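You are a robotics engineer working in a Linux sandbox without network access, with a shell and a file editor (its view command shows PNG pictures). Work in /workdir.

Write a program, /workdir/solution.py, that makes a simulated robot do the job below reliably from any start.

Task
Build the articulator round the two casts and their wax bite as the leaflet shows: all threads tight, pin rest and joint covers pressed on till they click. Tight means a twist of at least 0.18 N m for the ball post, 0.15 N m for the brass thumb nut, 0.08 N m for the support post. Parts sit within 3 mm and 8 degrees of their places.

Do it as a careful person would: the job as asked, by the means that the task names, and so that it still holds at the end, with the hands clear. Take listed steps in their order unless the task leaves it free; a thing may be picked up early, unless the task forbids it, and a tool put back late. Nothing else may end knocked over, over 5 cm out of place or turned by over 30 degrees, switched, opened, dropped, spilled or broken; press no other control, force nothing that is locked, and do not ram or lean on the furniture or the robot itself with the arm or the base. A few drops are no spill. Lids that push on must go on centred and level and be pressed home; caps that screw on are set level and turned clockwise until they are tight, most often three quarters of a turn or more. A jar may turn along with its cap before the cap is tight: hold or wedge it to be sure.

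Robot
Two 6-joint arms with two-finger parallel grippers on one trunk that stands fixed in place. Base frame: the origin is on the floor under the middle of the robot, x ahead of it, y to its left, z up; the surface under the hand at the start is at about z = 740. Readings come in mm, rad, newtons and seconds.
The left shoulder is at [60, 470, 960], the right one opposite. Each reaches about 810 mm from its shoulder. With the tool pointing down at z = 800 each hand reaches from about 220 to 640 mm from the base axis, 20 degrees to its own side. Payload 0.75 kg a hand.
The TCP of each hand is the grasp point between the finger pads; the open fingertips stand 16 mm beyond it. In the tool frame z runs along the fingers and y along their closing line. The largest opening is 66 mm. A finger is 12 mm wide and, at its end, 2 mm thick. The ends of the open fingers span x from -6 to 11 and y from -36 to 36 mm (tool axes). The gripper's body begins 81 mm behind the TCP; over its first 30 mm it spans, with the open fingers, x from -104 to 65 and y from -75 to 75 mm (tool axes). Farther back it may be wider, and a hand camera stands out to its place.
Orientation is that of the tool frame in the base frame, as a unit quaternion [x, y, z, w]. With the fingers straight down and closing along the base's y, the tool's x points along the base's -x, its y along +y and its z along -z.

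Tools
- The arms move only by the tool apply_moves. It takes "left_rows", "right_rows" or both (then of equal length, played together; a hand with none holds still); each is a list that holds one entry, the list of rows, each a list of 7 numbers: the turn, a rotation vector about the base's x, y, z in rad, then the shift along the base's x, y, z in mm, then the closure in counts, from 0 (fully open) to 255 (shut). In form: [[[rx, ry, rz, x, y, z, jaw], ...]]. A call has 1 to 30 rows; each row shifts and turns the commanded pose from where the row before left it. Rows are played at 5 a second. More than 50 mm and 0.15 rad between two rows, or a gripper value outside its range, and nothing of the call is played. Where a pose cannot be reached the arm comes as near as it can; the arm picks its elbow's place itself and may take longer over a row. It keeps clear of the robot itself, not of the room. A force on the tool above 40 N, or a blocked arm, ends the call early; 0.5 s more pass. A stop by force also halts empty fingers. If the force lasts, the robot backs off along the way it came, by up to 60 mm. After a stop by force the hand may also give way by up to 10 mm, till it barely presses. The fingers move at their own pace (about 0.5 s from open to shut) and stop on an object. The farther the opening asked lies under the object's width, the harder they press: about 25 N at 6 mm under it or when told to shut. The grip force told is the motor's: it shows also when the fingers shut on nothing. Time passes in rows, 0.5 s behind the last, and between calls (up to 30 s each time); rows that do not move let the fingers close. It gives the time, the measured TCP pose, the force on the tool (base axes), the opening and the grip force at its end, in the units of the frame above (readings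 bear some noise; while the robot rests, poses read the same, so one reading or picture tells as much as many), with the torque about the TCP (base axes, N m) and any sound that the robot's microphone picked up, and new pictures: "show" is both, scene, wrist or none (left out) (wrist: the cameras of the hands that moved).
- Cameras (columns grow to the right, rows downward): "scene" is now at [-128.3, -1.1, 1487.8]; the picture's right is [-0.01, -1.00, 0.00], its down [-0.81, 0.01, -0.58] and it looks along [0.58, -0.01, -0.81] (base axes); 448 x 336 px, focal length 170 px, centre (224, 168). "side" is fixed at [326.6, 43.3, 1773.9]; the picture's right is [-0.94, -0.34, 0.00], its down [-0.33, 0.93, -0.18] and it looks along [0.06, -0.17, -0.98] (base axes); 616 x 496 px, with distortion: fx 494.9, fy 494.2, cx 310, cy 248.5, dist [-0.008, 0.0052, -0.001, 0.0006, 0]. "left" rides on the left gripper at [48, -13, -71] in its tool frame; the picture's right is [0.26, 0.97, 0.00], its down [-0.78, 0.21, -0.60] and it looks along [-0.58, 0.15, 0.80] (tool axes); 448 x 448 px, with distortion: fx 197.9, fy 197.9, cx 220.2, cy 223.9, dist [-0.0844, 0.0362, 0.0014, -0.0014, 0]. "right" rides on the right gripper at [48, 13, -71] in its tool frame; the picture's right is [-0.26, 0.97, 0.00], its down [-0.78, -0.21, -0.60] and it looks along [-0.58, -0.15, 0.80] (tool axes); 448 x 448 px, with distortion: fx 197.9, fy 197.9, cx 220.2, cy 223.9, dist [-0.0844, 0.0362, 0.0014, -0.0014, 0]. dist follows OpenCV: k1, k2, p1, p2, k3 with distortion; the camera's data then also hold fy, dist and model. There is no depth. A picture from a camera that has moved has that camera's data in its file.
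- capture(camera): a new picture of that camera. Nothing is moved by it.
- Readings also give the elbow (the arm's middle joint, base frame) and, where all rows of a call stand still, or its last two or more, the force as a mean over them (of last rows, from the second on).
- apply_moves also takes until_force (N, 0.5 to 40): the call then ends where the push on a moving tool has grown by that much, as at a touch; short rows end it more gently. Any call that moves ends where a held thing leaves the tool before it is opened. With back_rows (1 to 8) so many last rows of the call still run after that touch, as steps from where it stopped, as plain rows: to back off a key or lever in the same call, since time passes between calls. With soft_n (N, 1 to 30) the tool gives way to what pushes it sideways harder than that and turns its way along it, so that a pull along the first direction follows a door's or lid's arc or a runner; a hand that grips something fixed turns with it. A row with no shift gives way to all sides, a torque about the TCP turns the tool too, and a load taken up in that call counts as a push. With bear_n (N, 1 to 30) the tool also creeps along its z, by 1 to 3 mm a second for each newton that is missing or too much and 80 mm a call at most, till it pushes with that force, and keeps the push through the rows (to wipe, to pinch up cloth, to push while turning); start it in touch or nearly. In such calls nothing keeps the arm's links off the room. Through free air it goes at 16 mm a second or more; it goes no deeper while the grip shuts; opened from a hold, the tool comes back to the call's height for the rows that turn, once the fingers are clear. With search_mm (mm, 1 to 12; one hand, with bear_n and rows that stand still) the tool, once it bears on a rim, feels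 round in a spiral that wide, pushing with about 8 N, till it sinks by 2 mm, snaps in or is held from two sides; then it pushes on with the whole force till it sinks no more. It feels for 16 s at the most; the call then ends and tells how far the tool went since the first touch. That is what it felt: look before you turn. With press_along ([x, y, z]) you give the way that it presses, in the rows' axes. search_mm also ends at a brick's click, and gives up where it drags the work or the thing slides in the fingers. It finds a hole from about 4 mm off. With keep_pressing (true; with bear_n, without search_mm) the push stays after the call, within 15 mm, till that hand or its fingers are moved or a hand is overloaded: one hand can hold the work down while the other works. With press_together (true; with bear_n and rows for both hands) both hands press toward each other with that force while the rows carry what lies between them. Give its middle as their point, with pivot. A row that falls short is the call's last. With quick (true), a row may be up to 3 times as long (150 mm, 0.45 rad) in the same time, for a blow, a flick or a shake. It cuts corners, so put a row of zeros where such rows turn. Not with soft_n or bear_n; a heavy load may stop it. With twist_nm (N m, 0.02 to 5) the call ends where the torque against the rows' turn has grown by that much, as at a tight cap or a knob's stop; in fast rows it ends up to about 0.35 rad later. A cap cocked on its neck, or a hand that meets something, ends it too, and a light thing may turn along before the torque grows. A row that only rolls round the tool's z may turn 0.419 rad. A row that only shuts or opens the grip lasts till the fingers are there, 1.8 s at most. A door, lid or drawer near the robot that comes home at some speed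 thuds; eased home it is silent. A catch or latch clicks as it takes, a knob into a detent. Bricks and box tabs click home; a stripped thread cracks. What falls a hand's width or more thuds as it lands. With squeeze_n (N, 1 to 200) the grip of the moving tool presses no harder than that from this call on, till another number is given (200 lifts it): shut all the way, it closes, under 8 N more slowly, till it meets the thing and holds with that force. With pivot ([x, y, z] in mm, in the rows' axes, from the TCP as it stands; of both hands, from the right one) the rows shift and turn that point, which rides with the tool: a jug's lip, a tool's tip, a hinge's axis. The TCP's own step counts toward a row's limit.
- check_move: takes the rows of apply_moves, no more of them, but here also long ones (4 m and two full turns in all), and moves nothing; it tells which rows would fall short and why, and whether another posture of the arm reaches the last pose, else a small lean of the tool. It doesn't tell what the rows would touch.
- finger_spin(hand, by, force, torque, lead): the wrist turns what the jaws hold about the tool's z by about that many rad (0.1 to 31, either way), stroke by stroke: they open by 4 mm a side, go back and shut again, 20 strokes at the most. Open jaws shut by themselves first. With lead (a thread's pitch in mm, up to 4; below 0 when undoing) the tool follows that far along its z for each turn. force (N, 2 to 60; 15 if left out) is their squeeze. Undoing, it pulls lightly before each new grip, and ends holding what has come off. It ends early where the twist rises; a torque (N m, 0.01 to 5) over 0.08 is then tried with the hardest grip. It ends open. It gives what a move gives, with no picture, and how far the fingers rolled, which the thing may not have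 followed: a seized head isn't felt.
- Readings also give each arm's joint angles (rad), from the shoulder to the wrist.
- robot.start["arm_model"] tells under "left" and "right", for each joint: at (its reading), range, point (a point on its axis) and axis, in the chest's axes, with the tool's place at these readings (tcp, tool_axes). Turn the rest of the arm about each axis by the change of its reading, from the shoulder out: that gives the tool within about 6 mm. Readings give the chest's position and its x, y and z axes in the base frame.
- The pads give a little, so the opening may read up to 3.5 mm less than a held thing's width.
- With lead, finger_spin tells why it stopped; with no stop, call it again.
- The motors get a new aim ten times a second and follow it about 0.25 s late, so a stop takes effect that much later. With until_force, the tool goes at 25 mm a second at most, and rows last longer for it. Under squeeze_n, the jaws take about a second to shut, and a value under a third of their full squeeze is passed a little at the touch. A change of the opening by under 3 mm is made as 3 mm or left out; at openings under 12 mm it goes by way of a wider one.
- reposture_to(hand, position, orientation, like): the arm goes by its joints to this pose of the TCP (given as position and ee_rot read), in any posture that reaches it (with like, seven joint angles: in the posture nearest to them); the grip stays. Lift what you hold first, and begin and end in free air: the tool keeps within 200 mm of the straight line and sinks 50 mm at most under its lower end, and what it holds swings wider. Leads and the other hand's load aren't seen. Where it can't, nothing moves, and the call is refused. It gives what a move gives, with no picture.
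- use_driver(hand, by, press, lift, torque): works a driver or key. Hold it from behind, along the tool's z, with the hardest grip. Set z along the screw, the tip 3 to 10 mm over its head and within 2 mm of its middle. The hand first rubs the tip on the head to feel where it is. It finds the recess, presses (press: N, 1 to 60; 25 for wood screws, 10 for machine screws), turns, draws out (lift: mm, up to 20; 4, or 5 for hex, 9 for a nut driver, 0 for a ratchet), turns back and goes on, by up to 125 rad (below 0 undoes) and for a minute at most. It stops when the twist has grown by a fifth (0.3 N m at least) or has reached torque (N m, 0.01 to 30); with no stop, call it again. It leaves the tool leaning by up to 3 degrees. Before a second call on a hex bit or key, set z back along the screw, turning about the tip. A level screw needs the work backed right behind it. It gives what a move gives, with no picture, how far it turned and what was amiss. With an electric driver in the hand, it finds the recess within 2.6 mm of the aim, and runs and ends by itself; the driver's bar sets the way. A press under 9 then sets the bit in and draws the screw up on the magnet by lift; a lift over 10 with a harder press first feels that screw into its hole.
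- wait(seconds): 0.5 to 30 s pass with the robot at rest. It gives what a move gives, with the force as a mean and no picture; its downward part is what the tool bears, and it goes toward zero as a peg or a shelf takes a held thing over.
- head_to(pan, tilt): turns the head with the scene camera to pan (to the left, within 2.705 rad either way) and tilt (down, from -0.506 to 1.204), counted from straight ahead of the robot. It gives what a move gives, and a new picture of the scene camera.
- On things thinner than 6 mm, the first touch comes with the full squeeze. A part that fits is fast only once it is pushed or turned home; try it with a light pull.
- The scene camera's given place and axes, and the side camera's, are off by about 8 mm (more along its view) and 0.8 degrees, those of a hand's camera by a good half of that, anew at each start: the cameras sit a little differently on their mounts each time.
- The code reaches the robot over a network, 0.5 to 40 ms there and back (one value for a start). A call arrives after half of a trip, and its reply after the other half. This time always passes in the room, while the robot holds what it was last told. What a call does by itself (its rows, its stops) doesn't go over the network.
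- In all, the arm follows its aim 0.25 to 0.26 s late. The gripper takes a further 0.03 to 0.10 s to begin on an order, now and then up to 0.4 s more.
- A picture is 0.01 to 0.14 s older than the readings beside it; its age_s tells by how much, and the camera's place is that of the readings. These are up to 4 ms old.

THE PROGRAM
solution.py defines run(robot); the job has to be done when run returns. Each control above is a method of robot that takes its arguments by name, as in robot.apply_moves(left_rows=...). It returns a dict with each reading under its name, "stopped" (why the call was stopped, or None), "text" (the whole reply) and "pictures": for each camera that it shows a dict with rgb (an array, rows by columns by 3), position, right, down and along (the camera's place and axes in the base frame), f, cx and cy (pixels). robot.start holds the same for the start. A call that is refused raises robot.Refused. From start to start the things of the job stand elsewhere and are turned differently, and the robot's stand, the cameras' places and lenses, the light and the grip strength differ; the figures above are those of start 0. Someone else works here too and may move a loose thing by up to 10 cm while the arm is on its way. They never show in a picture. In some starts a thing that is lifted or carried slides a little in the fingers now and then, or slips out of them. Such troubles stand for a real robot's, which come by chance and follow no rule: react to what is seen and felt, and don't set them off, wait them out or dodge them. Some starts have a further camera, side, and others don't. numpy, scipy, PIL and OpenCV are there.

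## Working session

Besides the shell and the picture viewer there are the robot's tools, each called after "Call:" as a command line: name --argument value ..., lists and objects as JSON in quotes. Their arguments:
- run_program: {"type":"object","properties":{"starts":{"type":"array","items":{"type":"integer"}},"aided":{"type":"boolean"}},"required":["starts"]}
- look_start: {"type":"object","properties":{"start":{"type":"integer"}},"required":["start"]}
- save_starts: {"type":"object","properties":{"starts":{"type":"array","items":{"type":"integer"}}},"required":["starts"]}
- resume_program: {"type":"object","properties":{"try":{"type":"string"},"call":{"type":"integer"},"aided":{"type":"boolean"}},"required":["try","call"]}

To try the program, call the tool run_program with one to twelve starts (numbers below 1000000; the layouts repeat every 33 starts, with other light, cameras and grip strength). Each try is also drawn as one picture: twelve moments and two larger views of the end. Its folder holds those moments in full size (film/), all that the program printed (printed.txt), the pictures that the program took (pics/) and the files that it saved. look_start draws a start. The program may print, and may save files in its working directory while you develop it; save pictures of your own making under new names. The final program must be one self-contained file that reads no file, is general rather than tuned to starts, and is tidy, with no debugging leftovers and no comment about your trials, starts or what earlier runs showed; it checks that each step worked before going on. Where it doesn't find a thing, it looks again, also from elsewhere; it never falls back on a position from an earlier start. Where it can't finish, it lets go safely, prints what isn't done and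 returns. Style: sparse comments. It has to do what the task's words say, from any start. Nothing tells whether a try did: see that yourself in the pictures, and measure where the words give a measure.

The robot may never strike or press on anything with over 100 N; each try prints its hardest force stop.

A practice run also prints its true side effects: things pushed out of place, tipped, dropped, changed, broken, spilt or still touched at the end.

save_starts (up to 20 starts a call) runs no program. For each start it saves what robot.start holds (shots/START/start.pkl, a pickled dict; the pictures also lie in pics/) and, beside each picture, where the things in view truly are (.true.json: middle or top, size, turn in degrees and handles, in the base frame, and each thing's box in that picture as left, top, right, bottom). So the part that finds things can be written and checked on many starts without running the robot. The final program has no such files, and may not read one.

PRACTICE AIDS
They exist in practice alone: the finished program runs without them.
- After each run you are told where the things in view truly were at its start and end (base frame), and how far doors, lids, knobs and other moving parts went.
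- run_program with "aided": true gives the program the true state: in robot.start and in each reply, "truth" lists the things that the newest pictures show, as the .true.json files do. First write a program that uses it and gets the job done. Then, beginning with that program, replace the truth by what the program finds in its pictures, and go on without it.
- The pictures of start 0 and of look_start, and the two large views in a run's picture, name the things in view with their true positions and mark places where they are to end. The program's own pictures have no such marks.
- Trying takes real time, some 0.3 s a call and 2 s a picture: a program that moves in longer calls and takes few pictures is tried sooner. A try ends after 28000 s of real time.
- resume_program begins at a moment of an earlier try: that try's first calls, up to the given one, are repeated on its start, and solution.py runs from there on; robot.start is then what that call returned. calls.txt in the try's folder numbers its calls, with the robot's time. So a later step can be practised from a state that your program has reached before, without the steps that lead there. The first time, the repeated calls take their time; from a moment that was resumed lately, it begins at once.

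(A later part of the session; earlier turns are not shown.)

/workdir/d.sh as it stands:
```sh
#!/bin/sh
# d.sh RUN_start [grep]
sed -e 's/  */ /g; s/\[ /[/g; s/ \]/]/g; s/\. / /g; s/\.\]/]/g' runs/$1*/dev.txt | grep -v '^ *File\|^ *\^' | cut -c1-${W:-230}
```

```bash
cd /workdir; ls; wc -l src/*; cat mk.sh e.sh; cat ex5.py; cat devtail.py
```

```text
ba.py
ba5b.pkl
base0.py
cams5.pkl
ctl0.py
ctl1.py
ctl2.py
ctl3.py
ctl4.py
d.sh
dev.py
devtail.py
e.sh
ed.py
err5.pkl
errfit.py
errfit2.py
ex2.py
ex3.py
ex4.py
ex5.py
ex6.py
ex_common.py
finger.pkl
fitfinger.py
fitfinger2.py
geo.py
kin.py
lay.py
logr.py
mk.sh
o1
o2
p.py
pal.pkl
pal.py
pics
rect.py
refine.py
runs
shapes_dev.py
shots
solution.py
src
src_021
start0
sv.py
t1.py
t10.py
t11.py
t12.py
t13.py
t2.py
t3.out
t3.py
t4.py
t5.py
t6.py
t7.py
t8.py
t9.py
v
vu.py
   116 src/a_geometry.py
    91 src/b_solids.py
    98 src/c_parts.py
   263 src/d_picture.py
   132 src/e_arm.py
   297 src/f_belief.py
   171 src/g_finder.py
   115 src/h_planner.py
   158 src/i_rig.py
   167 src/j_handling.py
   441 src/k_job.py
  2049 total
cat src/[a-z]_*.py devtail.py $1 > solution.py && python -c "import runpy;runpy.run_path('solution.py')['run']"
#!/bin/sh
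W=400 ./d.sh $1 | sed 's/ fit//; s/stopped in row//; s/the commanded pose is now the measured one//; s/^#\([0-9]*\) [0-9]*s/\1/; s/ lean/ l/; s/TRUE/T/' | cut -c1-${W:-150}
UPTO=19
def main(robot):
    job=Job(robot);tag=resumed(job)
    try:
        if tag is None:
            try: job.survey()
            finally: report(job)
            checkpoint(job,'surveyed')
        while len(job.seated)<UPTO:
            job.fit(STEPS[len(job.seated)]);checkpoint(job,f'step {len(job.seated)}')
    except (Trouble,robot.Refused) as t:
        traceback.print_exc(file=robot.file);job.doubts.append(f'{t} at step {len(job.seated)}')
    job.park()
    print(job.doubts,robot.n,'calls',round(_time.process_time()),'cpu')

import pickle, os, sys, glob, time as _time, traceback
np.set_printoptions(precision=1,suppress=True,linewidth=250)
KIND={'articulator base':'base','pillar':'pillar','cross bar':'bar','green mounting plate':'green','plaster block':'plaster','lower cast':'lower','wax bite':'wax','upper cast':'upper','red mounting plate':'red','upper arm':'arm','guide pin':'pin','ball post':'ball','pin rest':'rest'}
def truth_pose(x):
    k=KIND[x['name']];s=SHAPES[k];R=rot(Z*x['yaw']*DEG);m=(s.low+s.high)/2
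    return k,pose(R,np.array(x['centre'])-R@m),x['tilt'],x['foot_top_z']
class Logged:
    def __init__(s,robot):
        s._r=robot;s.start=robot.start;s.Refused=robot.Refused;s.log=[('start',{},s.slim(robot.start))];s.n=0;s.truth={};s.file=open('dev.txt','w',buffering=1)
    @staticmethod
    def slim(o):
        o=dict(o);o['pictures']={k:{**p,'rgb':None} for k,p in o.get('pictures',{}).items()};return o
    def __getattr__(s,name):
        f=getattr(s._r,name)
        def call(**kw):
            s.n+=1
            o=f(**kw);s.log.append((name,kw,s.slim(o)));s.heard=o.get('heard')
            extra=[l for l in o['text'].split('\n') if not l.startswith(('time','left','right','chest','head','stops so far','stopped'))]
            if o.get('stopped') or extra: print(f'  #{s.n} {name}',{k:v for k,v in kw.items() if 'rows' not in k},'STOP',o.get('stopped'),extra,file=s.file)
            if o.get('truth'): s.truth=[truth_pose(x) for x in o['truth'] if x['name'] in KIND];s.raw=o['truth']
            return o
        return call
def dev_note(self,tag,arm=None,body=None,*a):
    r=self.robot;txt=f'#{r.n} {self.reply["time"]:.0f}s {tag}'
    if body is not None:
        base=self.base.pose;L=inv(base)@body.pose if np.linalg.norm(between(base,body.pose)[:2])<100 and body.kind!='base' else None
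        txt+=f' {body.kind} fit {body.fit if body.fit is None else round(body.fit,2)}'
        T=body.pose if L is None else L
        txt+=f' {"W" if L is None else "B"}{T[:3,3]} y{yaw_of(T)/DEG:.1f} t{tilt_of(T)/DEG:.1f}'
        c=[x for x in r.truth if x[0]==body.kind];tb=[x for x in r.truth if x[0]=='base']
        if c and r.log[-1][2].get('truth'):
            x=min(c,key=lambda x:np.linalg.norm(between(x[1],body.pose)[:3]));T=x[1] if L is None or not tb else inv(tb[0][1])@x[1]
            txt+=f' TRUE{T[:3,3]} y{yaw_of(T)/DEG:.0f} t{x[2]}'
    if arm is not None: txt+=f' {arm.side[0]} w{arm.width:.1f} lean{tilt_of(arm.pose)/DEG:.0f} F{arm.force.round()}'
    print(txt,*[np.round(v,2) if isinstance(v,(float,np.ndarray)) else v for v in a],file=r.file)
Handling.note=dev_note
def freeze(job):
    B=job.belief;idx={id(m):i for i,m in enumerate(B.arms+B.bodies)};ref=lambda m:None if m is None else -1 if m is Bench else idx[id(m)]
    return dict(P=B.P.copy(),fixtures=B.fixtures,arms=[{**{k:(v.copy() if isinstance(v,np.ndarray) else v) for k,v in vars(a).items()},'held':ref(a.held)} for a in B.arms],
        bodies=[{**{k:v for k,v in vars(b).items() if k!='shape'},'parent':ref(b.parent)} for b in B.bodies],bench=job.bench.copy(),seated=[(ref(b),T) for b,T in job.seated.items()],n=job.robot.n)
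def thaw(job,d):
    B=job.belief;B.P=d['P'].copy();B.fixtures=d.get('fixtures',[HOLDERS[k].cloud+p for k,p in (('pin',(582,187,740)),('pillar',(530,186,740)),('pillar',(478,186,740)))]);B.bodies=[Body(b['kind'],b['local']) for b in d['bodies']];M=B.arms+B.bodies;ref=lambda i:None if i is None else Bench if i<0 else M[i]
    for a,v in zip(B.arms,d['arms']): vars(a).update({k:(x.copy() if isinstance(x,np.ndarray) else x) for k,x in v.items()});a.held=ref(v['held'])
    for b,v in zip(B.bodies,d['bodies']): vars(b).update(v);b.parent=ref(v['parent'])
    job.bench=d['bench'];job.seated={ref(x[0]):x[1] for x in d['seated'] if isinstance(x,tuple)}
def checkpoint(job,tag):
    pickle.dump((tag,freeze(job)),open(f'ck_{job.reply["time"]:.1f}_{job.reply["right_position"][0]:.1f}.pkl','wb'));print(f'CHECKPOINT {tag} call {job.robot.n}',file=job.robot.file)
def resumed(job):
    job.active=None
    if job.reply['time']==0: return None
    fs=sorted(glob.glob(f'/workdir/runs/*/ck_{job.reply["time"]:.1f}_*.pkl'))
    c=[pickle.load(open(f,'rb')) for f in fs]
    tag,d=min(c,key=lambda x:np.linalg.norm(x[1]['arms'][1]['reading'][:3,3]-job.reply['right_position']))
    thaw(job,d);job.robot.n=d['n'];return tag
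_look=Rig.look
def dev_look(self,arm):
    try:
        st=freeze(self);st.pop('fixtures');st['P']=st['P'].astype(np.float32);st['bench']=None
    except Exception: st=None
    v=_look(self,arm)
    with open('looks.pkl','ab') as f: pickle.dump((self.robot.n,arm.side,st,{k:x for k,x in vars(v.picture).items() if k not in('rgb','soft')}),f)
    return v
Rig.look=dev_look
def run(robot):
    robot=Logged(robot)
    try: main(robot)
    except Exception: traceback.print_exc(file=robot.file);print(traceback.format_exc()[-300:])
    finally: pickle.dump(robot.log,open('log.pkl','wb'))
def report(job):
    r=job.robot;T={}
    for n,kw,o in r.log:
        for x in o.get('truth') or []:
            if x['name'] in KIND: k,P,_,_=truth_pose(x);T[k,round(P[0,3]/15),round(P[1,3]/15)]=P
    out=[]
    for b in job.belief.bodies:
        c=[P for (k,_,_),P in T.items() if k==b.kind]
        if c:
            P=min(c,key=lambda P:np.linalg.norm(between(P,b.pose)[:2]));d=between(P,b.pose);y=0 if b.kind in ROUND else wrap(d[5],PERIODS.get(b.kind,2*np.pi))/DEG
            if np.linalg.norm(d[:2])>9 or abs(y)>4 and b.kind not in BOSSES: out.append(f'{b.kind} off {d[:2].round()} {y:.0f}')
    kinds=[b.kind for b in job.belief.bodies if not b.lost]
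    print('SURVEY',r.n,'missing',[k for k,(c,*_) in SIGNS.items() if kinds.count(k)<c],out,file=r.file)
```

```bash
cd /workdir; cat src/k_job.py
```

```text
# ---------------------------------------------------------------- the job

# In the leaflet's order: the part, what guides it, its place on the base and its way down once it has entered.
Step = namedtuple('Step', 'kind on seat entry')
STEPS = [Step(kind, on, shift(x, y, z), entry) for kind, on, x, y, z, entry in [
    ('rest', 'base', 0, NOSE_Y, 14.6, 8.5),
    ('pillar', 'base', -ROD_X, ROD_Y, 14.6, 93.5), ('pillar', 'base', ROD_X, ROD_Y, 14.6, 93.5),
    ('bar', 'base', 0, ROD_Y, 84.6, 23.5),
    ('ball', 'base', -ROD_X, ROD_Y, 97, 11), ('ball', 'base', ROD_X, ROD_Y, 97, 11),
    ('green', 'base', 0, 0, 15, 5), ('plaster', 'green', 0, 0, 25, 5), ('lower', 'plaster', 0, 0, 42, 5),
    ('wax', 'lower', 0, -1.2, 61.5, 5), ('upper', 'lower', 0, 0, 69, 5), ('plaster', 'upper', 0, 0, 93, 5),
    ('red', 'plaster', 0, 0, 110, 5), ('arm', 'base', 0, 0, 120, 22),
    ('nut', 'red', 0, 0, 130, 12), ('support', 'arm', 0, ROD_Y, 130, 9), ('pin', 'arm', 0, NOSE_Y, 31, 109),
    ('cover', 'arm', -ROD_X, ROD_Y, 130, 6), ('cover', 'arm', ROD_X, ROD_Y, 130, 6)]]
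TWISTS = {'ball': 0.18, 'nut': 0.15, 'support': 0.08}
PITCH, ROLL_STIFFNESS, ROLL_FRICTION = 1.25, 12.5, 0.045
STACK_BEARING = 10  # Pressed with this force, the stack of casts does not turn along with the nut.
CAPS = ('rest', 'cover')
PROUD = {'rest': 2.5, 'cover': 2.5, 'ball': 4, 'nut': 7.2, 'support': 4}
STACK = ('green', 'plaster', 'lower', 'wax', 'upper', 'red')
LEVERS = {'bar': 55, 'arm': 70, 'wax': 25, 'upper': 25, 'green': 12, 'plaster': 12, 'lower': 12, 'red': 12}
BASE_HULL = Solid('blue', mirrored([(24, -85), (72, 49), (72, 81)]), -999, 999)
FINGERTIPS = np.array([3.7, 0, 16])
THREAD_REACH, NOSE_REACH = 565, 680


def seat_of(body):
    return next(step.seat for step in STEPS if step.kind == body.kind)


def reaches(T):
    """For a base at pose T: from the right shoulder to the farthest thread, and from the left one to the nose."""
    threads = carry(T, [(-ROD_X, ROD_Y, 0), (ROD_X, ROD_Y, 0), (0, 0, 0)]) - SHOULDER['right']
    return np.hypot(*threads.T[:2]).max(), np.hypot(*(carry(T, (0, NOSE_Y, 0)) - SHOULDER['left'])[:2])


def trailer_way(start, first, length, last, axle=shift(y=57)):
    """Poses of a part that is swung by its nose, drawn straight and swung again, none of which twists the grip."""
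    way = [start]
    for swing, draw in ((first, 0), (0, length), (last, 0)):
        count = int(np.ceil(abs(swing) / 0.2 + draw / 40))
        for _ in range(count):
            way.append(way[-1] @ axle @ turn(Z, swing / count) @ shift(y=-draw / count) @ inv(axle))
    return way


class Job(Handling):
    def __init__(self, robot):
        super().__init__(robot)
        self.seated, self.doubts = {}, []

    @property
    def base(self):
        return next(body for body in self.belief.bodies if body.kind == 'base')

    def loose(self, kind=None):
        return [body for body in self.belief.bodies if body not in (self.base, *self.seated) and kind in (None, body.kind)]

    @staticmethod
    def base_gap(way, points):
        """How near each point comes to the base on its way, with more room asked round its rods at the end."""
        gaps = [(carry(inv(T), points) @ BASE_HULL.normals.T - BASE_HULL.offsets).max(1) for T in way[1:]]
        rods = carry(way[-1], [(-ROD_X, ROD_Y, 0), (ROD_X, ROD_Y, 0)])
        return np.min(gaps + [np.linalg.norm((points - rod)[:, :2], axis=1) - 40 for rod in rods], 0)

    def on_bench(self, points):
        cells = np.rint((points[:, :2] - BENCH[0]) / 10).astype(int).clip(0, np.array(self.bench.shape) - 1)
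        return self.bench[cells[:, 0], cells[:, 1]].all()

    def in_the_way(self, way):
        return [body for body in self.loose() if self.base_gap(way, carry(body.pose, body.shape.cloud[::9])).min() < 14]

    def walled_in(self, frame, T):
        """The parts that would be hard to grip once the frame stands at pose T."""
        def cost(body, also):
            picks = Planner(self.belief, body, also=also, skip=self.belief.bodies).picks(self.arms['right'], body.pose, body.kind in SCREWED)
            return min((pick[0] for pick in picks), default=99)

        near = [body for body in self.loose() if np.linalg.norm((body.pose - T)[:2, 3]) < 240 and body.kind != 'arm']
        return [body for body in near if cost(body, frame) > cost(body, []) + 3.5]

    def base_way(self):
        """The way for the base to a place in reach of both arms, that disturbs the fewest parts."""
        found = []
        for first, length, last in product(range(-20, 21, 10), range(0, 241, 20), range(-40, 11, 10)):
            way = trailer_way(self.base.pose, first * DEG, length, last * DEG)
            threads, nose = reaches(way[-1])
            if threads < THREAD_REACH - 12 and nose < NOSE_REACH - 20 and self.on_bench(carry(way[-1], BASE_HULL.corners)):
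                blocking = sum(1 if body.kind == 'ball' else 2 for body in self.in_the_way(way))
                found.append((blocking + max(nose - 590, 0) / 50 + length / 300 + (abs(first) + abs(last)) / 80, way))
        if not found:
            raise Trouble('no place for the base')
        return min(found, key=itemgetter(0))[1]

    def place_base(self):
        """Draws the base by its pin rest to where the right arm can stand upright over every thread."""
        base, rest, right = self.base, next(iter(self.seated)), self.arms['right']
        grid = np.pad(BENCH_GRID.reshape(-1, 2), ((0, 0), (0, 1)))
        while (np.array(reaches(base.pose)) > (THREAD_REACH, NOSE_REACH)).any():
            way = self.base_way()
            self.note('base goal', None, None, way[-1][:2, 3], yaw_of(way[-1]) / DEG, [b.kind for b in self.in_the_way(way)])
            frame = [carry(way[-1] @ step.seat, SHAPES[step.kind].cloud) for step in STEPS[:6]]
            frame.append(carry(way[-1], base.shape.cloud))
            for _ in range(10):
                blocking = self.in_the_way(way) or self.walled_in(frame, way[-1])
                if not blocking:
                    break
                keep_clear = grid[self.base_gap(way, grid) < 14, :2]
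                if not self.stage(blocking[0], way[-1] @ seat_of(blocking[0]), keep_clear, frame):
                    self.make_room(blocking[0], keep_clear, frame)

            def choose():
                planner = Planner(self.belief, rest)
                return planner.plan(right, planner.picks(right, rest.pose), way[-1] @ rest.local)

            if self.pick(rest, choose, lift=0) is None:
                raise Trouble('the base is out of reach')
            self.belief.hand_over(rest, base, spread())
            self.belief.hand_over(base, right, spread())
            right.held = base
            self.tow(right, [base.pose] + way[1:])

    def towing(self, body, seat):
        """A plan that draws the upper arm by its boss to where the right hand can take it by its middle."""
        boss, middle, right = Planner(self.belief, body, ARM_BOSS), Planner(self.belief, body), self.arms['right']
        picks = {arm: boss.picks(arm, body.pose) for arm in self.arms.values()}
        others, found = cKDTree(middle.points[:, :2]), []
        for first, length, last in product(range(-30, 61, 15), range(0, 211, 30), range(0, 61, 20)):
            way = trailer_way(body.pose, first * DEG, length, last * DEG)
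            swept = np.vstack([carry(T, body.shape.cloud[::11]) for T in way[-1:] + way[1:]])
            if others.query(swept[:, :2])[0].min() > 14 and self.on_bench(carry(way[-1], body.shape.corners)):
                if onward := middle.plan(right, middle.picks(right, way[-1]), seat):
                    found.append((onward.cost + length / 150 + (abs(first) + last) / 60, way))
        for _, way in sorted(found, key=itemgetter(0)):
            if plans := [plan for arm in picks if (plan := boss.plan(arm, picks[arm], way[-1]))]:
                return min(plans, key=itemgetter(0))._replace(way=way)
        return None

    def draw_near(self, body, seat):
        plan = self.pick(body, lambda: self.towing(body, seat), lift=0)
        if plan:
            self.tow(plan.arm, [body.pose] + plan.way[1:])
        return bool(plan)

    def make_room(self, body, keep_clear=np.zeros((0, 2)), also=()):
        """Takes away the nearest neighbour of a part that the fingers can't get at."""
        middle = body.pose[:3, 3]
        around = np.vstack([keep_clear, circle(60, *middle[:2]), circle(35, *middle[:2])])
        for other in sorted(self.loose(), key=lambda other: np.linalg.norm(other.pose[:3, 3] - middle))[1:4]:
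            if other.kind not in HOLDERS and self.stage(other, self.base.pose @ seat_of(other), around, also):
                return
        raise Trouble(f'the {body.kind} cannot be got at')

    def fetch(self, step, body):
        """Takes the part for a step in hand, by way of a free spot where no grip suits both ends."""
        def choose():
            planner, upright = Planner(self.belief, body), step.kind in SCREWED
            plans = [planner.plan(arm, planner.picks(arm, body.pose, upright), self.base.pose @ step.seat, step.entry + 20)
                     for arm in self.arms.values()]
            return min(filter(None, plans), key=itemgetter(0), default=None)

        for _ in range(5):
            if plan := self.pick(body, choose, lift=step.entry + 15 if body.parent is self.base else 60 if step.kind == 'pin' else 45):
                return plan
            seat = self.base.pose @ step.seat
            if not (step.kind == 'arm' and self.draw_near(body, seat) or self.stage(body, seat)):
                self.make_room(body)
        raise Trouble(f'the {step.kind} is out of reach')

    def goal(self, step, spin):
        """Where the part belongs, going by where the part that guides it has come to sit."""
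        if step.on == 'base':
            return self.base.pose @ step.seat @ spin
        guide = [body for body in self.seated if body.kind == step.on][-1]
        return guide.pose @ inv(self.seated[guide]) @ step.seat @ spin

    def offset(self, body, goal):
        """How far the part is off its goal: sideways at its worst point, and upward."""
        miss = between(goal, body.pose)
        return np.linalg.norm(miss[:2]) + abs(miss[5]) * LEVERS.get(body.kind, 0), miss[2]

    def steer(self, arm, step, spin, height, **options):
        """Moves the held part to this height over its seat. Tells how far aside and how high it then is."""
        body = arm.held
        self.go(arm, self.tool_for(body, self.goal(step, spin), height), **options)
        self.note('over' if options.get('look') else 'in', arm, body, *self.offset(body, self.goal(step, spin)), float(height))
        if body.lost or self.base.lost:
            raise Trouble(f'lost sight of the {body.kind} over its seat')
        return self.offset(body, self.goal(step, spin))

    def sink(self, arm, step, spin, ledge):
        """Lets the part down past a ledge till it is home or rests on something. Returns its height."""
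        proud = PROUD.get(step.kind, 0)
        depths = {max(depth, proud - 4.5) for depth in (ledge - 3.5, ledge - 7, *np.arange(ledge - 13, -13, -8))}
        for depth in sorted(depths, reverse=True):
            _, height = self.steer(arm, step, spin, depth, pace=1.5 if depth > ledge - 14 else 3, last=1.5, free=False)
            if height < proud + 0.8 or height > depth + (3.6 if depth < ledge - 4 else 6):
                break
        return height

    def insert(self, arm, step, spin):
        """Lets the held part down onto its seat. Where it catches, it is lifted and aimed anew, a little aside."""
        body, ledge, proud = arm.held, step.entry, PROUD.get(step.kind, 0)
        self.travel(arm, self.tool_for(body, self.goal(step, spin), ledge + 18))
        for attempt in range(8):
            free, reach = ledge == step.entry, max(attempt - 1, 0) ** 0.5
            twist = (-1) ** attempt * reach * DEG * (2.5 if step.kind in STACK else 0.3)
            aim = spin @ pose(rot(Z * twist), rot(Z * 2.4 * attempt) @ X * 0.55 * reach)
            for tolerance in (0.5, 0.6, 0.7, 0.85, 1.0, 1.3)[:None if free else 2]:
                if self.steer(arm, step, aim, ledge + 5, pace=5, look=True, free=free)[0] < tolerance * (2 if step.kind == 'pin' else 1):
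                    break
            height = self.sink(arm, step, aim, ledge)
            if height < proud + min(3, (step.entry - proud) / 2):
                return
            ledge = step.entry if height > step.entry - 4 or attempt % 3 == 2 else height
            self.belief.loosen(body, spread(0.3, 0.7, 0.3, 0.5))
            self.belief.loosen(self.base, spread(0.3, 0, 0, 0.2))
            self.steer(arm, step, aim, ledge + 9 if ledge == step.entry else ledge + 4, pace=5, last=2, free=False)
        if step.kind == 'red':
            body.local, body.home = body.local @ turn(Z, np.pi / 2), body.home @ turn(Z, np.pi / 2)
        raise Trouble(f'the {step.kind} would not go on')

    def over(self, arm, body, height):
        """The upright tool pose, turned as the hand now is, with the fingertips this high on the part's axis."""
        R = downward(yaw_of(arm.pose @ turn(Y, np.pi)))
        return pose(R, carry(body.pose, (0, 0, height)) - R @ FINGERTIPS)

    def twist(self, arm):
        """The clockwise torque on the tool, from the reading and from the wrist's lag, less the wrist's friction."""
        told = self.reply[arm.side + '_ft_torque'][2]
        if arm.command is not None:
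            told = (told + ROLL_STIFFNESS * wrap((joints_for(arm.side, arm.command) - arm.q)[5])) / 2
        return told - ROLL_FRICTION

    def stroke(self, arm, body, bearing):
        """Turns the part clockwise as far as the wrist goes, bearing on it. Tells whether it came to a stop."""
        centre = body.pose[:3, 3]
        start = shift(*-centre) @ arm.pose
        angles = np.arange(0.13, 2.7 - arm.q[5], 0.13)
        if bearing > 5:
            self.push(arm, arm.q, bearing, rows=3)
        for some in np.array_split(angles, len(angles) // 22 + 1):
            path = [arm.joints_at(shift(*centre - Z * PITCH * a / (2 * np.pi)) @ turn(Z, -a) @ start) for a in some]
            self.sync(arm)
            ended = self.play(arm, arm.rows_for(path, arm.jaw, bearing) + self.still(arm, 2), twist_nm=0.06 + 0.005 * bearing)
            self.note('stroke', arm, body, arm.q[5], self.twist(arm))
            if not ended or self.twist(arm) > 0.08 + 0.005 * bearing:
                return True
        return False

    def roll(self, arm, angle, pace, look=False):
        """Turns the wrist alone."""
        self.sync(arm)
        count = int(abs(angle) / pace) + 1
        arm.command = arm.command @ turn(Z, angle)
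        self.play(arm, [[*map(float, arm.command[:3, 2] * angle / count), 0, 0, 0, arm.jaw]] * count + self.still(arm, 2), look)

    def regrip(self, arm, body, angle):
        """Lets go of a screwed part and takes it anew with the wrist at this angle."""
        handle = HANDLES[body.kind]
        if arm.force[2] > 7:
            self.push(arm, arm.q, 0, rows=2)
        self.set_jaws(arm, handle.width + 22)
        self.belief.loosen(self.base, spread(1.5, 0, 0, 1.5))
        self.belief.loosen(body, spread(0, 0.7))
        if body.kind == 'nut':
            self.loosen_stack(2)
        self.roll(arm, angle - arm.q[5], 0.4, look=True)
        self.look(arm)
        for tolerance in (1.0, 1.3, 1.6):
            self.go(arm, self.over(arm, body, handle.tips), pace=5, look=True)
            if np.linalg.norm(between(arm.pose, self.over(arm, body, handle.tips))[:3]) < tolerance:
                break
        self.set_jaws(arm, 0)
        self.note('regrip', arm, body)

    def tighten(self, arm, needed, bearing):
        """Winds the wrist up against the part in small steps. Returns the twist that it reached."""
        if bearing:
            self.push(arm, arm.q, bearing, rows=3)
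        twists = [0]
        while len(twists) < 15 and np.mean(twists[-2:]) < 1.15 * needed + 0.035:
            self.roll(arm, min(0.014 + 0.002 * len(twists), 0.03), 0.1)
            twists.append(self.twist(arm))
        self.note('tighten', arm, None, np.array(twists) * 100)
        return np.sort(twists)[-2:].mean()

    def loosen_stack(self, degrees):
        for body in self.seated:
            if body.kind in STACK:
                self.belief.loosen(body, spread(0.1 * degrees, 0, 0, degrees))

    def square_up(self, arm):
        """Where the nut has dragged the casts round in the play of their keys, undoing it drags them back."""
        block = [body for body in self.seated if body.kind == 'plaster'][-1]
        for count in range(12):
            askew = yaw_of(inv(self.base.pose) @ block.pose)
            self.note('square', arm, block, arm.q[5] / DEG, self.twist(arm))
            if askew > (-1.5 if count else -3.5) * DEG:
                return
            self.roll(arm, -0.09, 0.05, look=True)
            self.loosen_stack(1.5)
            self.look(arm)

    def screw(self, arm, step, spin):
        """Turns the part in until it stops, and then tight. Tells whether the twist was felt."""
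        body, arm.held = arm.held, None
        self.belief.hand_over(body, self.base, spread(0.3, 1, 0.5, 0))
        start = inv(self.base.pose) @ shift(z=PROUD[step.kind]) @ self.goal(step, spin)
        self.belief.expect(body, self.base, start, spread(0.3, 1, 0.3, 90))
        needed, bearing, twists = TWISTS[step.kind], STACK_BEARING * (step.kind == 'nut'), [0]
        for _ in range(14):
            stopped = self.stroke(arm, body, max(bearing, 4))
            self.regrip(arm, body, 0 if stopped else -2.7)
            if stopped:
                if step.kind == 'nut':
                    self.square_up(arm)
                twists.append(self.tighten(arm, needed, bearing))
            if twists[-1] > needed + 0.025 or np.sum(np.array(twists) > 0.7 * needed) > 2:
                break
        self.push(arm, arm.q, 0, rows=2)
        arm.held = body
        return twists[-1] > needed

    def press(self, arm, forces):
        """Presses down harder and harder, till something clicks."""
        for force in forces:
            if self.clicked or arm.command is None or arm.force[2] > 33:
                break
            self.push(arm, arm.q, force)
            self.note('push', arm, None, force, arm.pose[:3, 3])
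        self.push(arm, arm.q, 0, rows=3)

    def press_home(self, arm, body):
        """Presses on a cap with shut fingertips."""
        top = body.shape.height
        self.set_jaws(arm, 0)
        for height in (12, 4):
            self.go(arm, self.over(arm, body, top + height), look=True)
        self.go(arm, self.over(arm, body, top - 4), pace=1.5, last=1.5, free=False)
        self.press(arm, (6, 12, 17, 21, 24, 27))
        self.belief.loosen(body, spread(0.3, 2))
        self.go(arm, shift(z=25) @ arm.pose, last=4)
        self.set_jaws(arm, 45, look=True)
        return self.look(arm)

    def sits(self, view, body, step, spin):
        """Whether the part that was just left is on its seat. In doubt it is looked at from other sides."""
        arm, above = view.arm, view.arm.pose
        for swing in (0, 0.7, -0.7):
            T = pose(rot(Z * swing) @ above[:3, :3], above[:3, 3] + 15 * Z)
            if swing and Planner(self.belief, body).cost(arm, T, 0) < np.inf:
                view = self.travel(arm, T)
            if body.fit is not None and body.fit < 0.45:
                view.recover(body)
            else:
                body.lost = False
            aside, height = self.offset(body, self.goal(step, spin))
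            self.note('sits', arm, body, aside, height, body.lost)
            if not body.lost and aside < 5 and height < PROUD.get(step.kind, 0) * (step.kind in CAPS) + 3.3:
                return True
        if body.lost and not self.seek(body, 4):
            self.belief.reset(body, self.base, step.seat @ spin, spread(0.5, 1, 0.5, 2))
            body.lost = False
            return True
        return False

    def mount(self, step, body):
        """One attempt at a step. Returns the part's pose on the base."""
        self.locate(self.base)
        if 0 < len(self.seated) < 5:
            self.place_base()
        plan = self.fetch(step, body)
        arm, self.clicked = plan.arm, False
        self.insert(arm, step, plan.spin)
        if step.kind in CAPS:
            self.press(arm, (8, 13, 17))
        tight = step.kind in TWISTS and self.screw(arm, step, plan.spin)
        view = self.release(arm, self.base)
        for _ in range(3):
            if not tight and not self.sits(view, body, step, plan.spin):
                raise Trouble(f'the {step.kind} does not sit')
            if step.kind not in CAPS or self.clicked:
                break
            view = self.press_home(arm, body)
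        if step.kind in TWISTS and not tight:
            self.doubts.append(f'the {step.kind} may not be tight')
        if step.kind in CAPS and not self.clicked:
            self.doubts.append(f'the {step.kind} did not click')
        self.note('SEATED', arm, body, *self.offset(body, self.goal(step, plan.spin)))
        return step.seat @ plan.spin

    def withdraw(self, step):
        """Lifts the hands out of the work and puts what they hold back where it came from."""
        for arm in self.arms.values():
            body = arm.held
            if body is self.base or body is not None and body.pose[2, 3] < TABLE + 4:
                self.release(arm, Bench)
            elif body is not None:
                clear = (self.base.pose @ step.seat)[2, 3] + step.entry + 12 - body.pose[2, 3]
                self.go(arm, self.raised(arm, shift(z=np.clip(clear, 3, step.entry + 15)) @ arm.pose, 0), pace=5, last=2, look=True)
                self.put_down(arm, body.home)
            elif way_length(arm.pose, PARKED[arm.side]) > 40:
                self.sync(arm)
                self.set_jaws(arm, min(arm.width + 12, OPEN))
                self.go(arm, self.raised(arm, shift(z=40) @ arm.pose, 0), last=4)

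    def fit(self, step):
        body = min(self.loose(step.kind), key=lambda body: np.linalg.norm(body.pose[:3, 3] - SHOULDER['right']))
        for attempts_left in reversed(range(4)):
            try:
                self.seated[body] = self.mount(step, body)
                break
            except Trouble as trouble:
                self.note('TROUBLE', None, body, trouble)
                with suppress(Trouble):
                    self.withdraw(step)
                if not attempts_left:
                    raise trouble
        self.belief.loosen(body, spread(0.2, 2, 1, 0))
        self.belief.expect(body, self.base, self.seated[body], spread(0.6, 0.2, 0.2, 3))

    def park(self):
        for arm in self.arms.values():
            with suppress(Trouble):
                if arm.held is None and way_length(arm.pose, PARKED[arm.side]) > 40:
                    self.travel(arm, PARKED[arm.side], look=False)


def run(robot):
    job = Job(robot)
    try:
        job.survey()
        for step in STEPS:
            job.fit(step)
    except (Trouble, robot.Refused) as trouble:
        job.doubts.append(f'{trouble}; not fitted: ' + ', '.join(step.kind for step in STEPS[len(job.seated):]))
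    job.park()
    print('Not done: ' + '; '.join(job.doubts) if job.doubts else 'The articulator is built.')
```

```bash
cd /workdir; cat src/a_geometry.py src/c_parts.py src/e_arm.py
```

```text
"""Builds the dental articulator with two soft arms, guided by edge models fitted to the wrist pictures.

Lengths are in mm, angles in rad, poses are 4 x 4 matrices. A part's frame has its origin under
its middle, z up and y toward the articulator's back.
"""
from collections import namedtuple
from contextlib import suppress
from functools import cached_property
from itertools import product
from operator import itemgetter

import cv2
import numpy as np
from scipy.ndimage import map_coordinates
from scipy.spatial import cKDTree
from scipy.spatial.transform import Rotation

DEG = np.pi / 180
X, Y, Z = np.eye(3)


def rot(vector):
    return cv2.Rodrigues(np.asarray(vector, float))[0]


def rotvec(R):
    return Rotation.from_matrix(R).as_rotvec()


def pose(R=None, p=None):
    T = np.eye(4)
    if R is not None:
        T[:3, :3] = R
    if p is not None:
        T[:3, 3] = p
    return T


def shift(x=0.0, y=0.0, z=0.0):
    return pose(p=(x, y, z))


def turn(axis, angle):
    return pose(rot(axis * angle))


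def inv(T):
    return pose(T[:3, :3].T, -T[:3, :3].T @ T[:3, 3])


def carry(T, points):
    return np.asarray(points, float) @ T[:3, :3].T + T[:3, 3]


def between(A, B):
    """Shift and turn, in the outer axes, that take pose A to pose B."""
    return np.r_[B[:3, 3] - A[:3, 3], rotvec(B[:3, :3] @ A[:3, :3].T)]


def moved(T, step):
    return pose(rot(step[3:]) @ T[:3, :3], T[:3, 3] + step[:3])


def yaw_of(T):
    return np.arctan2(T[1, 0] - T[0, 1], T[0, 0] + T[1, 1])


def tilt_of(T):
    return np.arccos(np.clip(abs(T[2, 2]), 0, 1))


def wrap(angle, period=2 * np.pi):
    return (angle + period / 2) % period - period / 2


def unit(v):
    return v / (np.linalg.norm(v, axis=-1, keepdims=True) + 1e-12)


def skew(v):
    return np.array([[0, -v[2], v[1]], [v[2], 0, -v[0]], [-v[1], v[0], 0]])


# ---------------------------------------------------------------- arm kinematics

SHOULDER = {'left': np.array([60., 470, 960]), 'right': np.array([60., -470, 960])}
UPPER_LINK, FOREARM, HAND = np.array([59.55, 0, 300]), 300.0, 199.8
JOINT_MIN = np.array([-2.0, -1.6, 0.66, -2.0, 0.25, -2.8])
JOINT_MAX = np.array([2.0, 1.17, 2.9, 2.0, 2.1, 2.8])


def chain(side, q):
    """Tool pose at joint angles q, and its Jacobian."""
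    R, p, points, axes = np.eye(3), SHOULDER[side], [], []
    links = (0 * X, UPPER_LINK, FOREARM * X, 0 * X, 0 * X, HAND * X)
    for axis, angle, link in zip((Z, Y, Y, X, Y, X), q - [0, 0, np.pi / 2, 0, 0, 0], links):
        points.append(p)
        axes.append(R @ axis)
        R = R @ rot(axis * angle)
        p = p + R @ link
    axes = np.array(axes)
    return pose(R @ rot(Y * np.pi / 2), p), np.vstack([np.cross(axes, p - np.array(points)).T, axes.T])


def joints_for(side, T):
    """Elbow-up joint angles for tool pose T, or None where the arm is too short."""
    w = T[:3, 3] - T[:3, 2] * HAND - SHOULDER[side]
    upper, crank = np.linalg.norm(UPPER_LINK), np.arctan2(UPPER_LINK[0], UPPER_LINK[2])
    cos = (w @ w - upper ** 2 - FOREARM ** 2) / (2 * upper * FOREARM)
    if abs(cos) > 1:
        return None
    bend, pan = np.arccos(cos), np.arctan2(w[1], w[0])
    lift = np.arctan2(np.hypot(*w[:2]), w[2]) - np.arctan2(FOREARM * np.sin(bend), upper + FOREARM * cos)
    M = (rot(Z * pan) @ rot(Y * (lift + bend - np.pi / 2))).T @ T[:3, :3] @ rot(-Y * np.pi / 2)
    return np.array([pan, lift - crank, bend + crank, np.arctan2(M[1, 0], -M[2, 0]),
                     np.arccos(np.clip(M[0, 0], -1, 1)), np.arctan2(M[0, 1], M[0, 2])])


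# Log colour relative to the bench top, and its spread.
PALETTE = {
    'table': ((-0.05, 0, 0), (0.25, 0.025, 0.03)),
    'blue': ((-0.9, -0.53, 0.55), (0.3, 0.1, 0.08)),
    'sky': ((-0.15, -0.27, 0.21), (0.25, 0.05, 0.04)),
    'green': ((-0.5, -0.77, -0.33), (0.3, 0.14, 0.08)),
    'red': ((-0.6, 0.96, 0.04), (0.3, 0.13, 0.07)),
    'orange': ((-0.4, 0.48, -0.47), (0.3, 0.07, 0.12)),
    'pink': ((-0.35, 0.52, 0.29), (0.3, 0.1, 0.06)),
    'yellow': ((-0.35, 0.07, -0.44), (0.3, 0.04, 0.08)),
    'brass': ((-0.65, 0.23, -0.82), (0.4, 0.08, 0.2)),
    'white': ((0.15, -0.05, 0.1), (0.22, 0.02, 0.02)),
    'black': ((-1.3, -0.04, 0.11), (0.3, 0.06, 0.07)),
    'hole': ((-1.7, -0.15, 0.2), (0.4, 0.25, 0.3)),
    'gap': ((-1.2, -0.15, 0.2), (0.5, 0.3, 0.3)),
    'steel': ((-0.25, -0.04, 0.09), (0.4, 0.06, 0.08)),
    'mirror': ((-0.3, -0.02, 0.1), (0.5, 0.2, 0.15)),
    'hand': ((-1.5, -0.04, 0.1), (0.4, 0.06, 0.08)),
}
COLOUR_INDEX = {name: i for i, name in enumerate(PALETTE)}
COLOURS, COLOUR_SPREADS = np.array(list(PALETTE.values())).transpose(1, 0, 2)


def finger(sign):
    """One finger with a small margin, in the tool frame of shut jaws."""
    def section(x0, x1, y0, y1):
        return rectangle(x1 - x0, y1 - y0, (x0 + x1) / 2, sign * (y0 + y1) / 2)

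    return Shape(Solid('hand', section(-21, 20, 4.3, 25), -36, 16.7, section(-1.8, 9.3, -0.5, 3), ''),
                 Solid('hand', section(-26.5, 28, 5.5, 36), -48, -36, section(-21, 22, 4.3, 36), ''),
                 Solid('hand', section(-28, 28, 5.5, 37), -81, -48, section(-26.5, 28, 5.5, 36), ''))


FINGERS = {sign: finger(sign) for sign in (-1, 1)}
PALM = Shape(Solid('hand', rectangle(62, 150, -4), -111, -81, edges=''),
             Solid('hand', rectangle(74, 46, -67), -130, -81, edges=''),
             Solid('hand', rectangle(46, 76, 49), -111, -58, edges=''),
             Solid('hand', rectangle(90, 90), -245, -111, edges=''))

DECK, ROD_X, ROD_Y, NOSE_Y = 14.4, 55.3, 65.0, -63.0


def base_shape():
    a = np.linspace(0, 1.4, 6)
    nose = np.c_[8.45 + 14.2 * np.sin(a), -70.8 - 14.2 * np.cos(a)]
    rod = [(3.8, DECK), (3.8, 105), (3, 108)]
    return Shape(Solid('blue', rectangle(144, 31.5, 0, ROD_Y), 3.3, DECK),
                 Solid('blue', mirrored([*nose, (34.2, -12.5), (34.2, 55)]), 3.3, DECK),
                 Solid('blue', rectangle(20, 140), 0, 3.1, edges=''), key('mirror', DECK, 'tsb'),
                 turned('mirror', [(5, DECK), (5, 22.6)], 0, NOSE_Y, 't'),
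                 *[turned('steel', rod, x, ROD_Y, 'ts') for x in (-ROD_X, ROD_X)])


def arm_shape():
    rings = [turned('mirror', [(8.7, 9.9), (8.7, 15.8)], x, ROD_Y, 't') + [hole(6, 15.8, x, ROD_Y)]
             for x in (-ROD_X, ROD_X)]
    return Shape(Solid('blue', rectangle(140, 27.5, 0, 64.9), 0, 9.9),
                 Solid('blue', rectangle(27.7, 132.4, 0, -10.2), 0, 9.9),
                 Solid('gap', rectangle(13.9, 13.9), 9.8, 9.95, edges='t'),
                 turned('blue', [(9.6, 9.9), (9.6, 21.8)], 0, NOSE_Y), hole(4.4, 21.8, 0, NOSE_Y),
                 turned('mirror', [(3.2, 9.9), (3.2, 19.3)], 0, ROD_Y, 'ts'), *rings, fillet=0.45)


def cast_outline():
    a = np.linspace(0, np.pi / 2, 15)
    return mirrored([*np.c_[29.05 * np.sin(a), 8.6 - 33.8 * np.cos(a)], (29, 19.9), (22, 26.8)])


def ball_shape():
    a = np.linspace(-0.9, 1.45, 7)
    return Shape(turned('brass', [(12.6, 0), (12.6, 12.7), (8.8, 12.7), (8.8, 23.1)]),
                 turned('mirror', list(zip(6 * np.cos(a), 30 + 6 * np.sin(a))), edges=''), fillet=0.2)


HOLDERS = {'pillar': Shape(Solid('steel', rectangle(54, 40), 0, 6), turned('steel', [(4, 6), (4, 26)])),
           'pin': Shape(Solid('steel', rectangle(44, 44), 0, 46))}
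SHAPES = {
    'base': base_shape(),
    'rest': Shape(turned('orange', [(17, 0), (17, 16.2)]), fillet=0.75),
    'pillar': Shape(turned('steel', [(10, 0), (10, 70)]), hole(4.4, 70)),
    'bar': Shape(Solid('blue', rectangle(140, 23.8), 0, 12), hole(4.7, 12, -ROD_X), hole(4.7, 12, ROD_X)),
    'ball': ball_shape(),
    'green': Shape(turned('green', [(28, 0), (28, 10)]), key('green', 10)),
    'plaster': Shape(Solid('white', cast_outline(), 0, 17), key('white', 17)),
    'lower': Shape(Solid('yellow', cast_outline(), 0, 11.7), arch('yellow', -4, 4.5, 11.7, 23.5, 22, '')),
    'wax': Shape(arch('pink', -9.6, -6.9, 0, 11), arch('pink', 4.5, 6.8, 0, 11), arch('pink', -8, 6, 4, 7, edges='')),
    'upper': Shape(Solid('sky', cast_outline(), 12.4, 24), key('sky', 24), arch('sky', -4, 4.5, 0, 12.4, 22, '')),
    'red': Shape(turned('red', [(28, 0), (28, 9.7)]), Solid('mirror', rectangle(12, 12), 9.7, 16, edges=''),
                 Solid('mirror', rectangle(12, 12), 16, 18.5, rectangle(8, 8), ''),
                 turned('mirror', [(3.9, 18.5), (3.9, 32)])),
    'arm': arm_shape(),
    'support': Shape(turned('steel', [(9, 0), (9, 22), (4.9, 25), (4.9, 36)]), turned('black', [(5.7, 36), (5.7, 40.3)])),
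    'nut': Shape(turned('brass', [(14.6, 0), (14.6, 13.9)]), hole(4.5, 13.9, colour='mirror')),
    'pin': Shape(turned('steel', [(1, 0), (4, 15), (4, 110.8)]), turned('red', [(8, 110.8), (8, 131)]), fillet=0.3),
    'cover': Shape(turned('black', [(12.8, 0), (12.8, 17)]), fillet=1.1),
}


# ---------------------------------------------------------------- one arm

NOMINAL_MOUNT = {'left': pose(rot([-0.5438, -0.4187, 1.2641]), [48.3, -12.8, -70.2]),
                 'right': pose(rot([-0.4483, -0.5821, 1.7594]), [48.3, 12.8, -70.2])}
OPEN = 66.0
STIFFNESS = 1000 * np.array([43, 215, 235, 10, 45, 10])


class Trouble(Exception):
    """A step did not work out."""


def downward(yaw=0.0, lean=0.0):
    return rot(Z * yaw) @ rot(Y * (np.pi - lean))


def lever(point):
    """Turns a shift and a turn about a point into the same motion about the origin."""
    M = np.eye(6)
    M[:3, 3:] = skew(point)
    return M


def both_axes(R):
    return np.kron(np.eye(2), R)


def gravity_loads(q):
    fore = q[1] + q[2] - np.pi / 2
    hand = np.cos(fore) * np.cos(q[4]) - np.sin(fore) * np.sin(q[4]) * np.cos(q[3])
    return np.array([0, np.sin(q[1] + 0.2) + 0.6 * np.cos(fore), np.cos(fore) + 0.3 * hand, 0, hand, 0])


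class Arm:
    """Tracks where the tool truly is, and leads each soft joint by its friction lag.

    `error` holds joint offsets, a shift of the stand, a shift of the tool, the joints' flex under
    gravity and a local remainder that fades as the arm moves on.
    """
    OFFSETS, STAND, TOOL, FLEX, LOCAL = slice(0, 6), slice(6, 9), slice(9, 12), slice(12, 15), slice(15, 21)
    SIZE = 21

    def __init__(self, side, reply):
        self.side, self.error, self.slot = side, np.zeros(self.SIZE), None
        self.mount = NOMINAL_MOUNT[side]
        self.command, self.jaw, self.held = None, 0, None
        self.lag = np.array([[-2, 8, -6, -2, -2, -2], [2, 38, 16, 2, 5, 2]]) / 1000
        self.heading = np.zeros(6, int)
        self.read(reply)

    def read(self, reply):
        side = self.side
        self.reading = pose(Rotation.from_quat(reply[side + '_ee_rot']).as_matrix(), reply[side + '_position'])
        told = np.array(reply[side + '_joint angles'])[[0, 1, 3, 4, 5, 6]]
        self.q = told * ([-1, 1, 1, -1, 1, -1] if side == 'left' else 1)
        T, J = chain(side, self.q)
        weight = np.diag([1, 1, 1, 200, 200, 200]) ** 2
        self.q += np.linalg.solve(J.T @ weight @ J + 400 * np.eye(6), J.T @ weight @ between(T, self.reading))
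        self.width, self.force = reply[side + '_gripper_width'], np.array(reply[side + '_ft_force'])

    def joint_error(self, q):
        flex = np.zeros(6)
        flex[[1, 2, 4]] = self.error[self.FLEX]
        return self.error[self.OFFSETS] + flex * (gravity_loads(q) - [0, 1.1, 0.9, 0, 0, 0])

    def pose_at(self, q):
        T = chain(self.side, q + self.joint_error(q))[0]
        return moved(pose(p=self.error[self.STAND]) @ T @ pose(p=self.error[self.TOOL]), self.error[self.LOCAL])

    def joints_at(self, T):
        """Joint readings at which the tool truly has pose T, or None."""
        T = pose(p=-self.error[self.STAND]) @ moved(T, -self.error[self.LOCAL]) @ pose(p=-self.error[self.TOOL])
        q = joints_for(self.side, T)
        return None if q is None else q - self.joint_error(q - self.joint_error(q))

    @property
    def pose(self):
        return self.pose_at(self.q)

    def correct(self, step):
        self.error += step

    def twist(self, size):
        """How the tool moves with each entry of the belief."""
        T, J = chain(self.side, self.q + self.joint_error(self.q))
        flex = (J * (gravity_loads(self.q) - [0, 1.1, 0.9, 0, 0, 0]))[:, [1, 2, 4]]
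        G = np.zeros((6, size))
        G[:, self.slot] = lever(self.pose[:3, 3]) @ np.c_[J, np.eye(6, 3), both_axes(T[:3, :3])[:, :3], flex, np.eye(6)]
        return G

    def prior(self):
        spread = np.diag(np.r_[0.013, 0.007, 0.008, 0.05, 0.04, 0.05, [2.5] * 3, [0.7] * 3, [0.005] * 3, LOCAL_SPREAD])
        spread[self.STAND, self.OFFSETS] = -chain(self.side, self.q)[1][:3] @ spread[self.OFFSETS, self.OFFSETS]
        return spread @ spread.T

    def lead(self, q, heading):
        """The joint aim that brings each joint to q when it arrives from the given side."""
        return q - self.lag[1 * heading, np.arange(6)] * self.lag_scale(q)

    def give(self, q, force):
        """How far the joints yield when the tool presses down with this force."""
        return -force * chain(self.side, q)[1][2] / STIFFNESS

    @staticmethod
    def lag_scale(q):
        return np.r_[1, 0.3 + 0.5 * max(gravity_loads(q)[1], 0.3), 1, 1, 1, 1]

    def rows_for(self, path, jaw, force=0.0):
        """Rows that take the commanded pose through a path of joint readings, pressing down with a force."""
        rows, last = [], self.q
        for q in path:
            self.heading = np.where(np.abs(q - last) > 0.002, q < last, self.heading)
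            aim, last = self.lead(q, self.heading), np.where(np.abs(q - last) > 0.002, q, last)
            rows += self.rows_to(chain(self.side, aim + self.give(q, force))[0], jaw)
        return rows

    def rows_to(self, T, jaw):
        step = between(self.command, T)
        n = int(max(np.linalg.norm(step[:3]) / 49, np.linalg.norm(step[3:]) / 0.147)) + 1
        self.command = T
        return [[*map(float, step[3:] / n), *map(float, step[:3] / n), jaw]] * n

    def learn_lag(self, goal):
        miss = np.clip((self.q - goal) / self.lag_scale(goal), -0.02, 0.02)
        self.lag += miss * np.where(self.heading == [[0], [1]], 0.55, 0.2)
        middle, half = self.lag.mean(0), np.maximum(np.diff(self.lag, axis=0)[0] / 2, 0)
        self.lag = np.array([middle - half, middle + half])


LOCAL_SPREAD = np.r_[0.7, 0.7, 0.7, np.full(3, 0.2 * DEG)]
```

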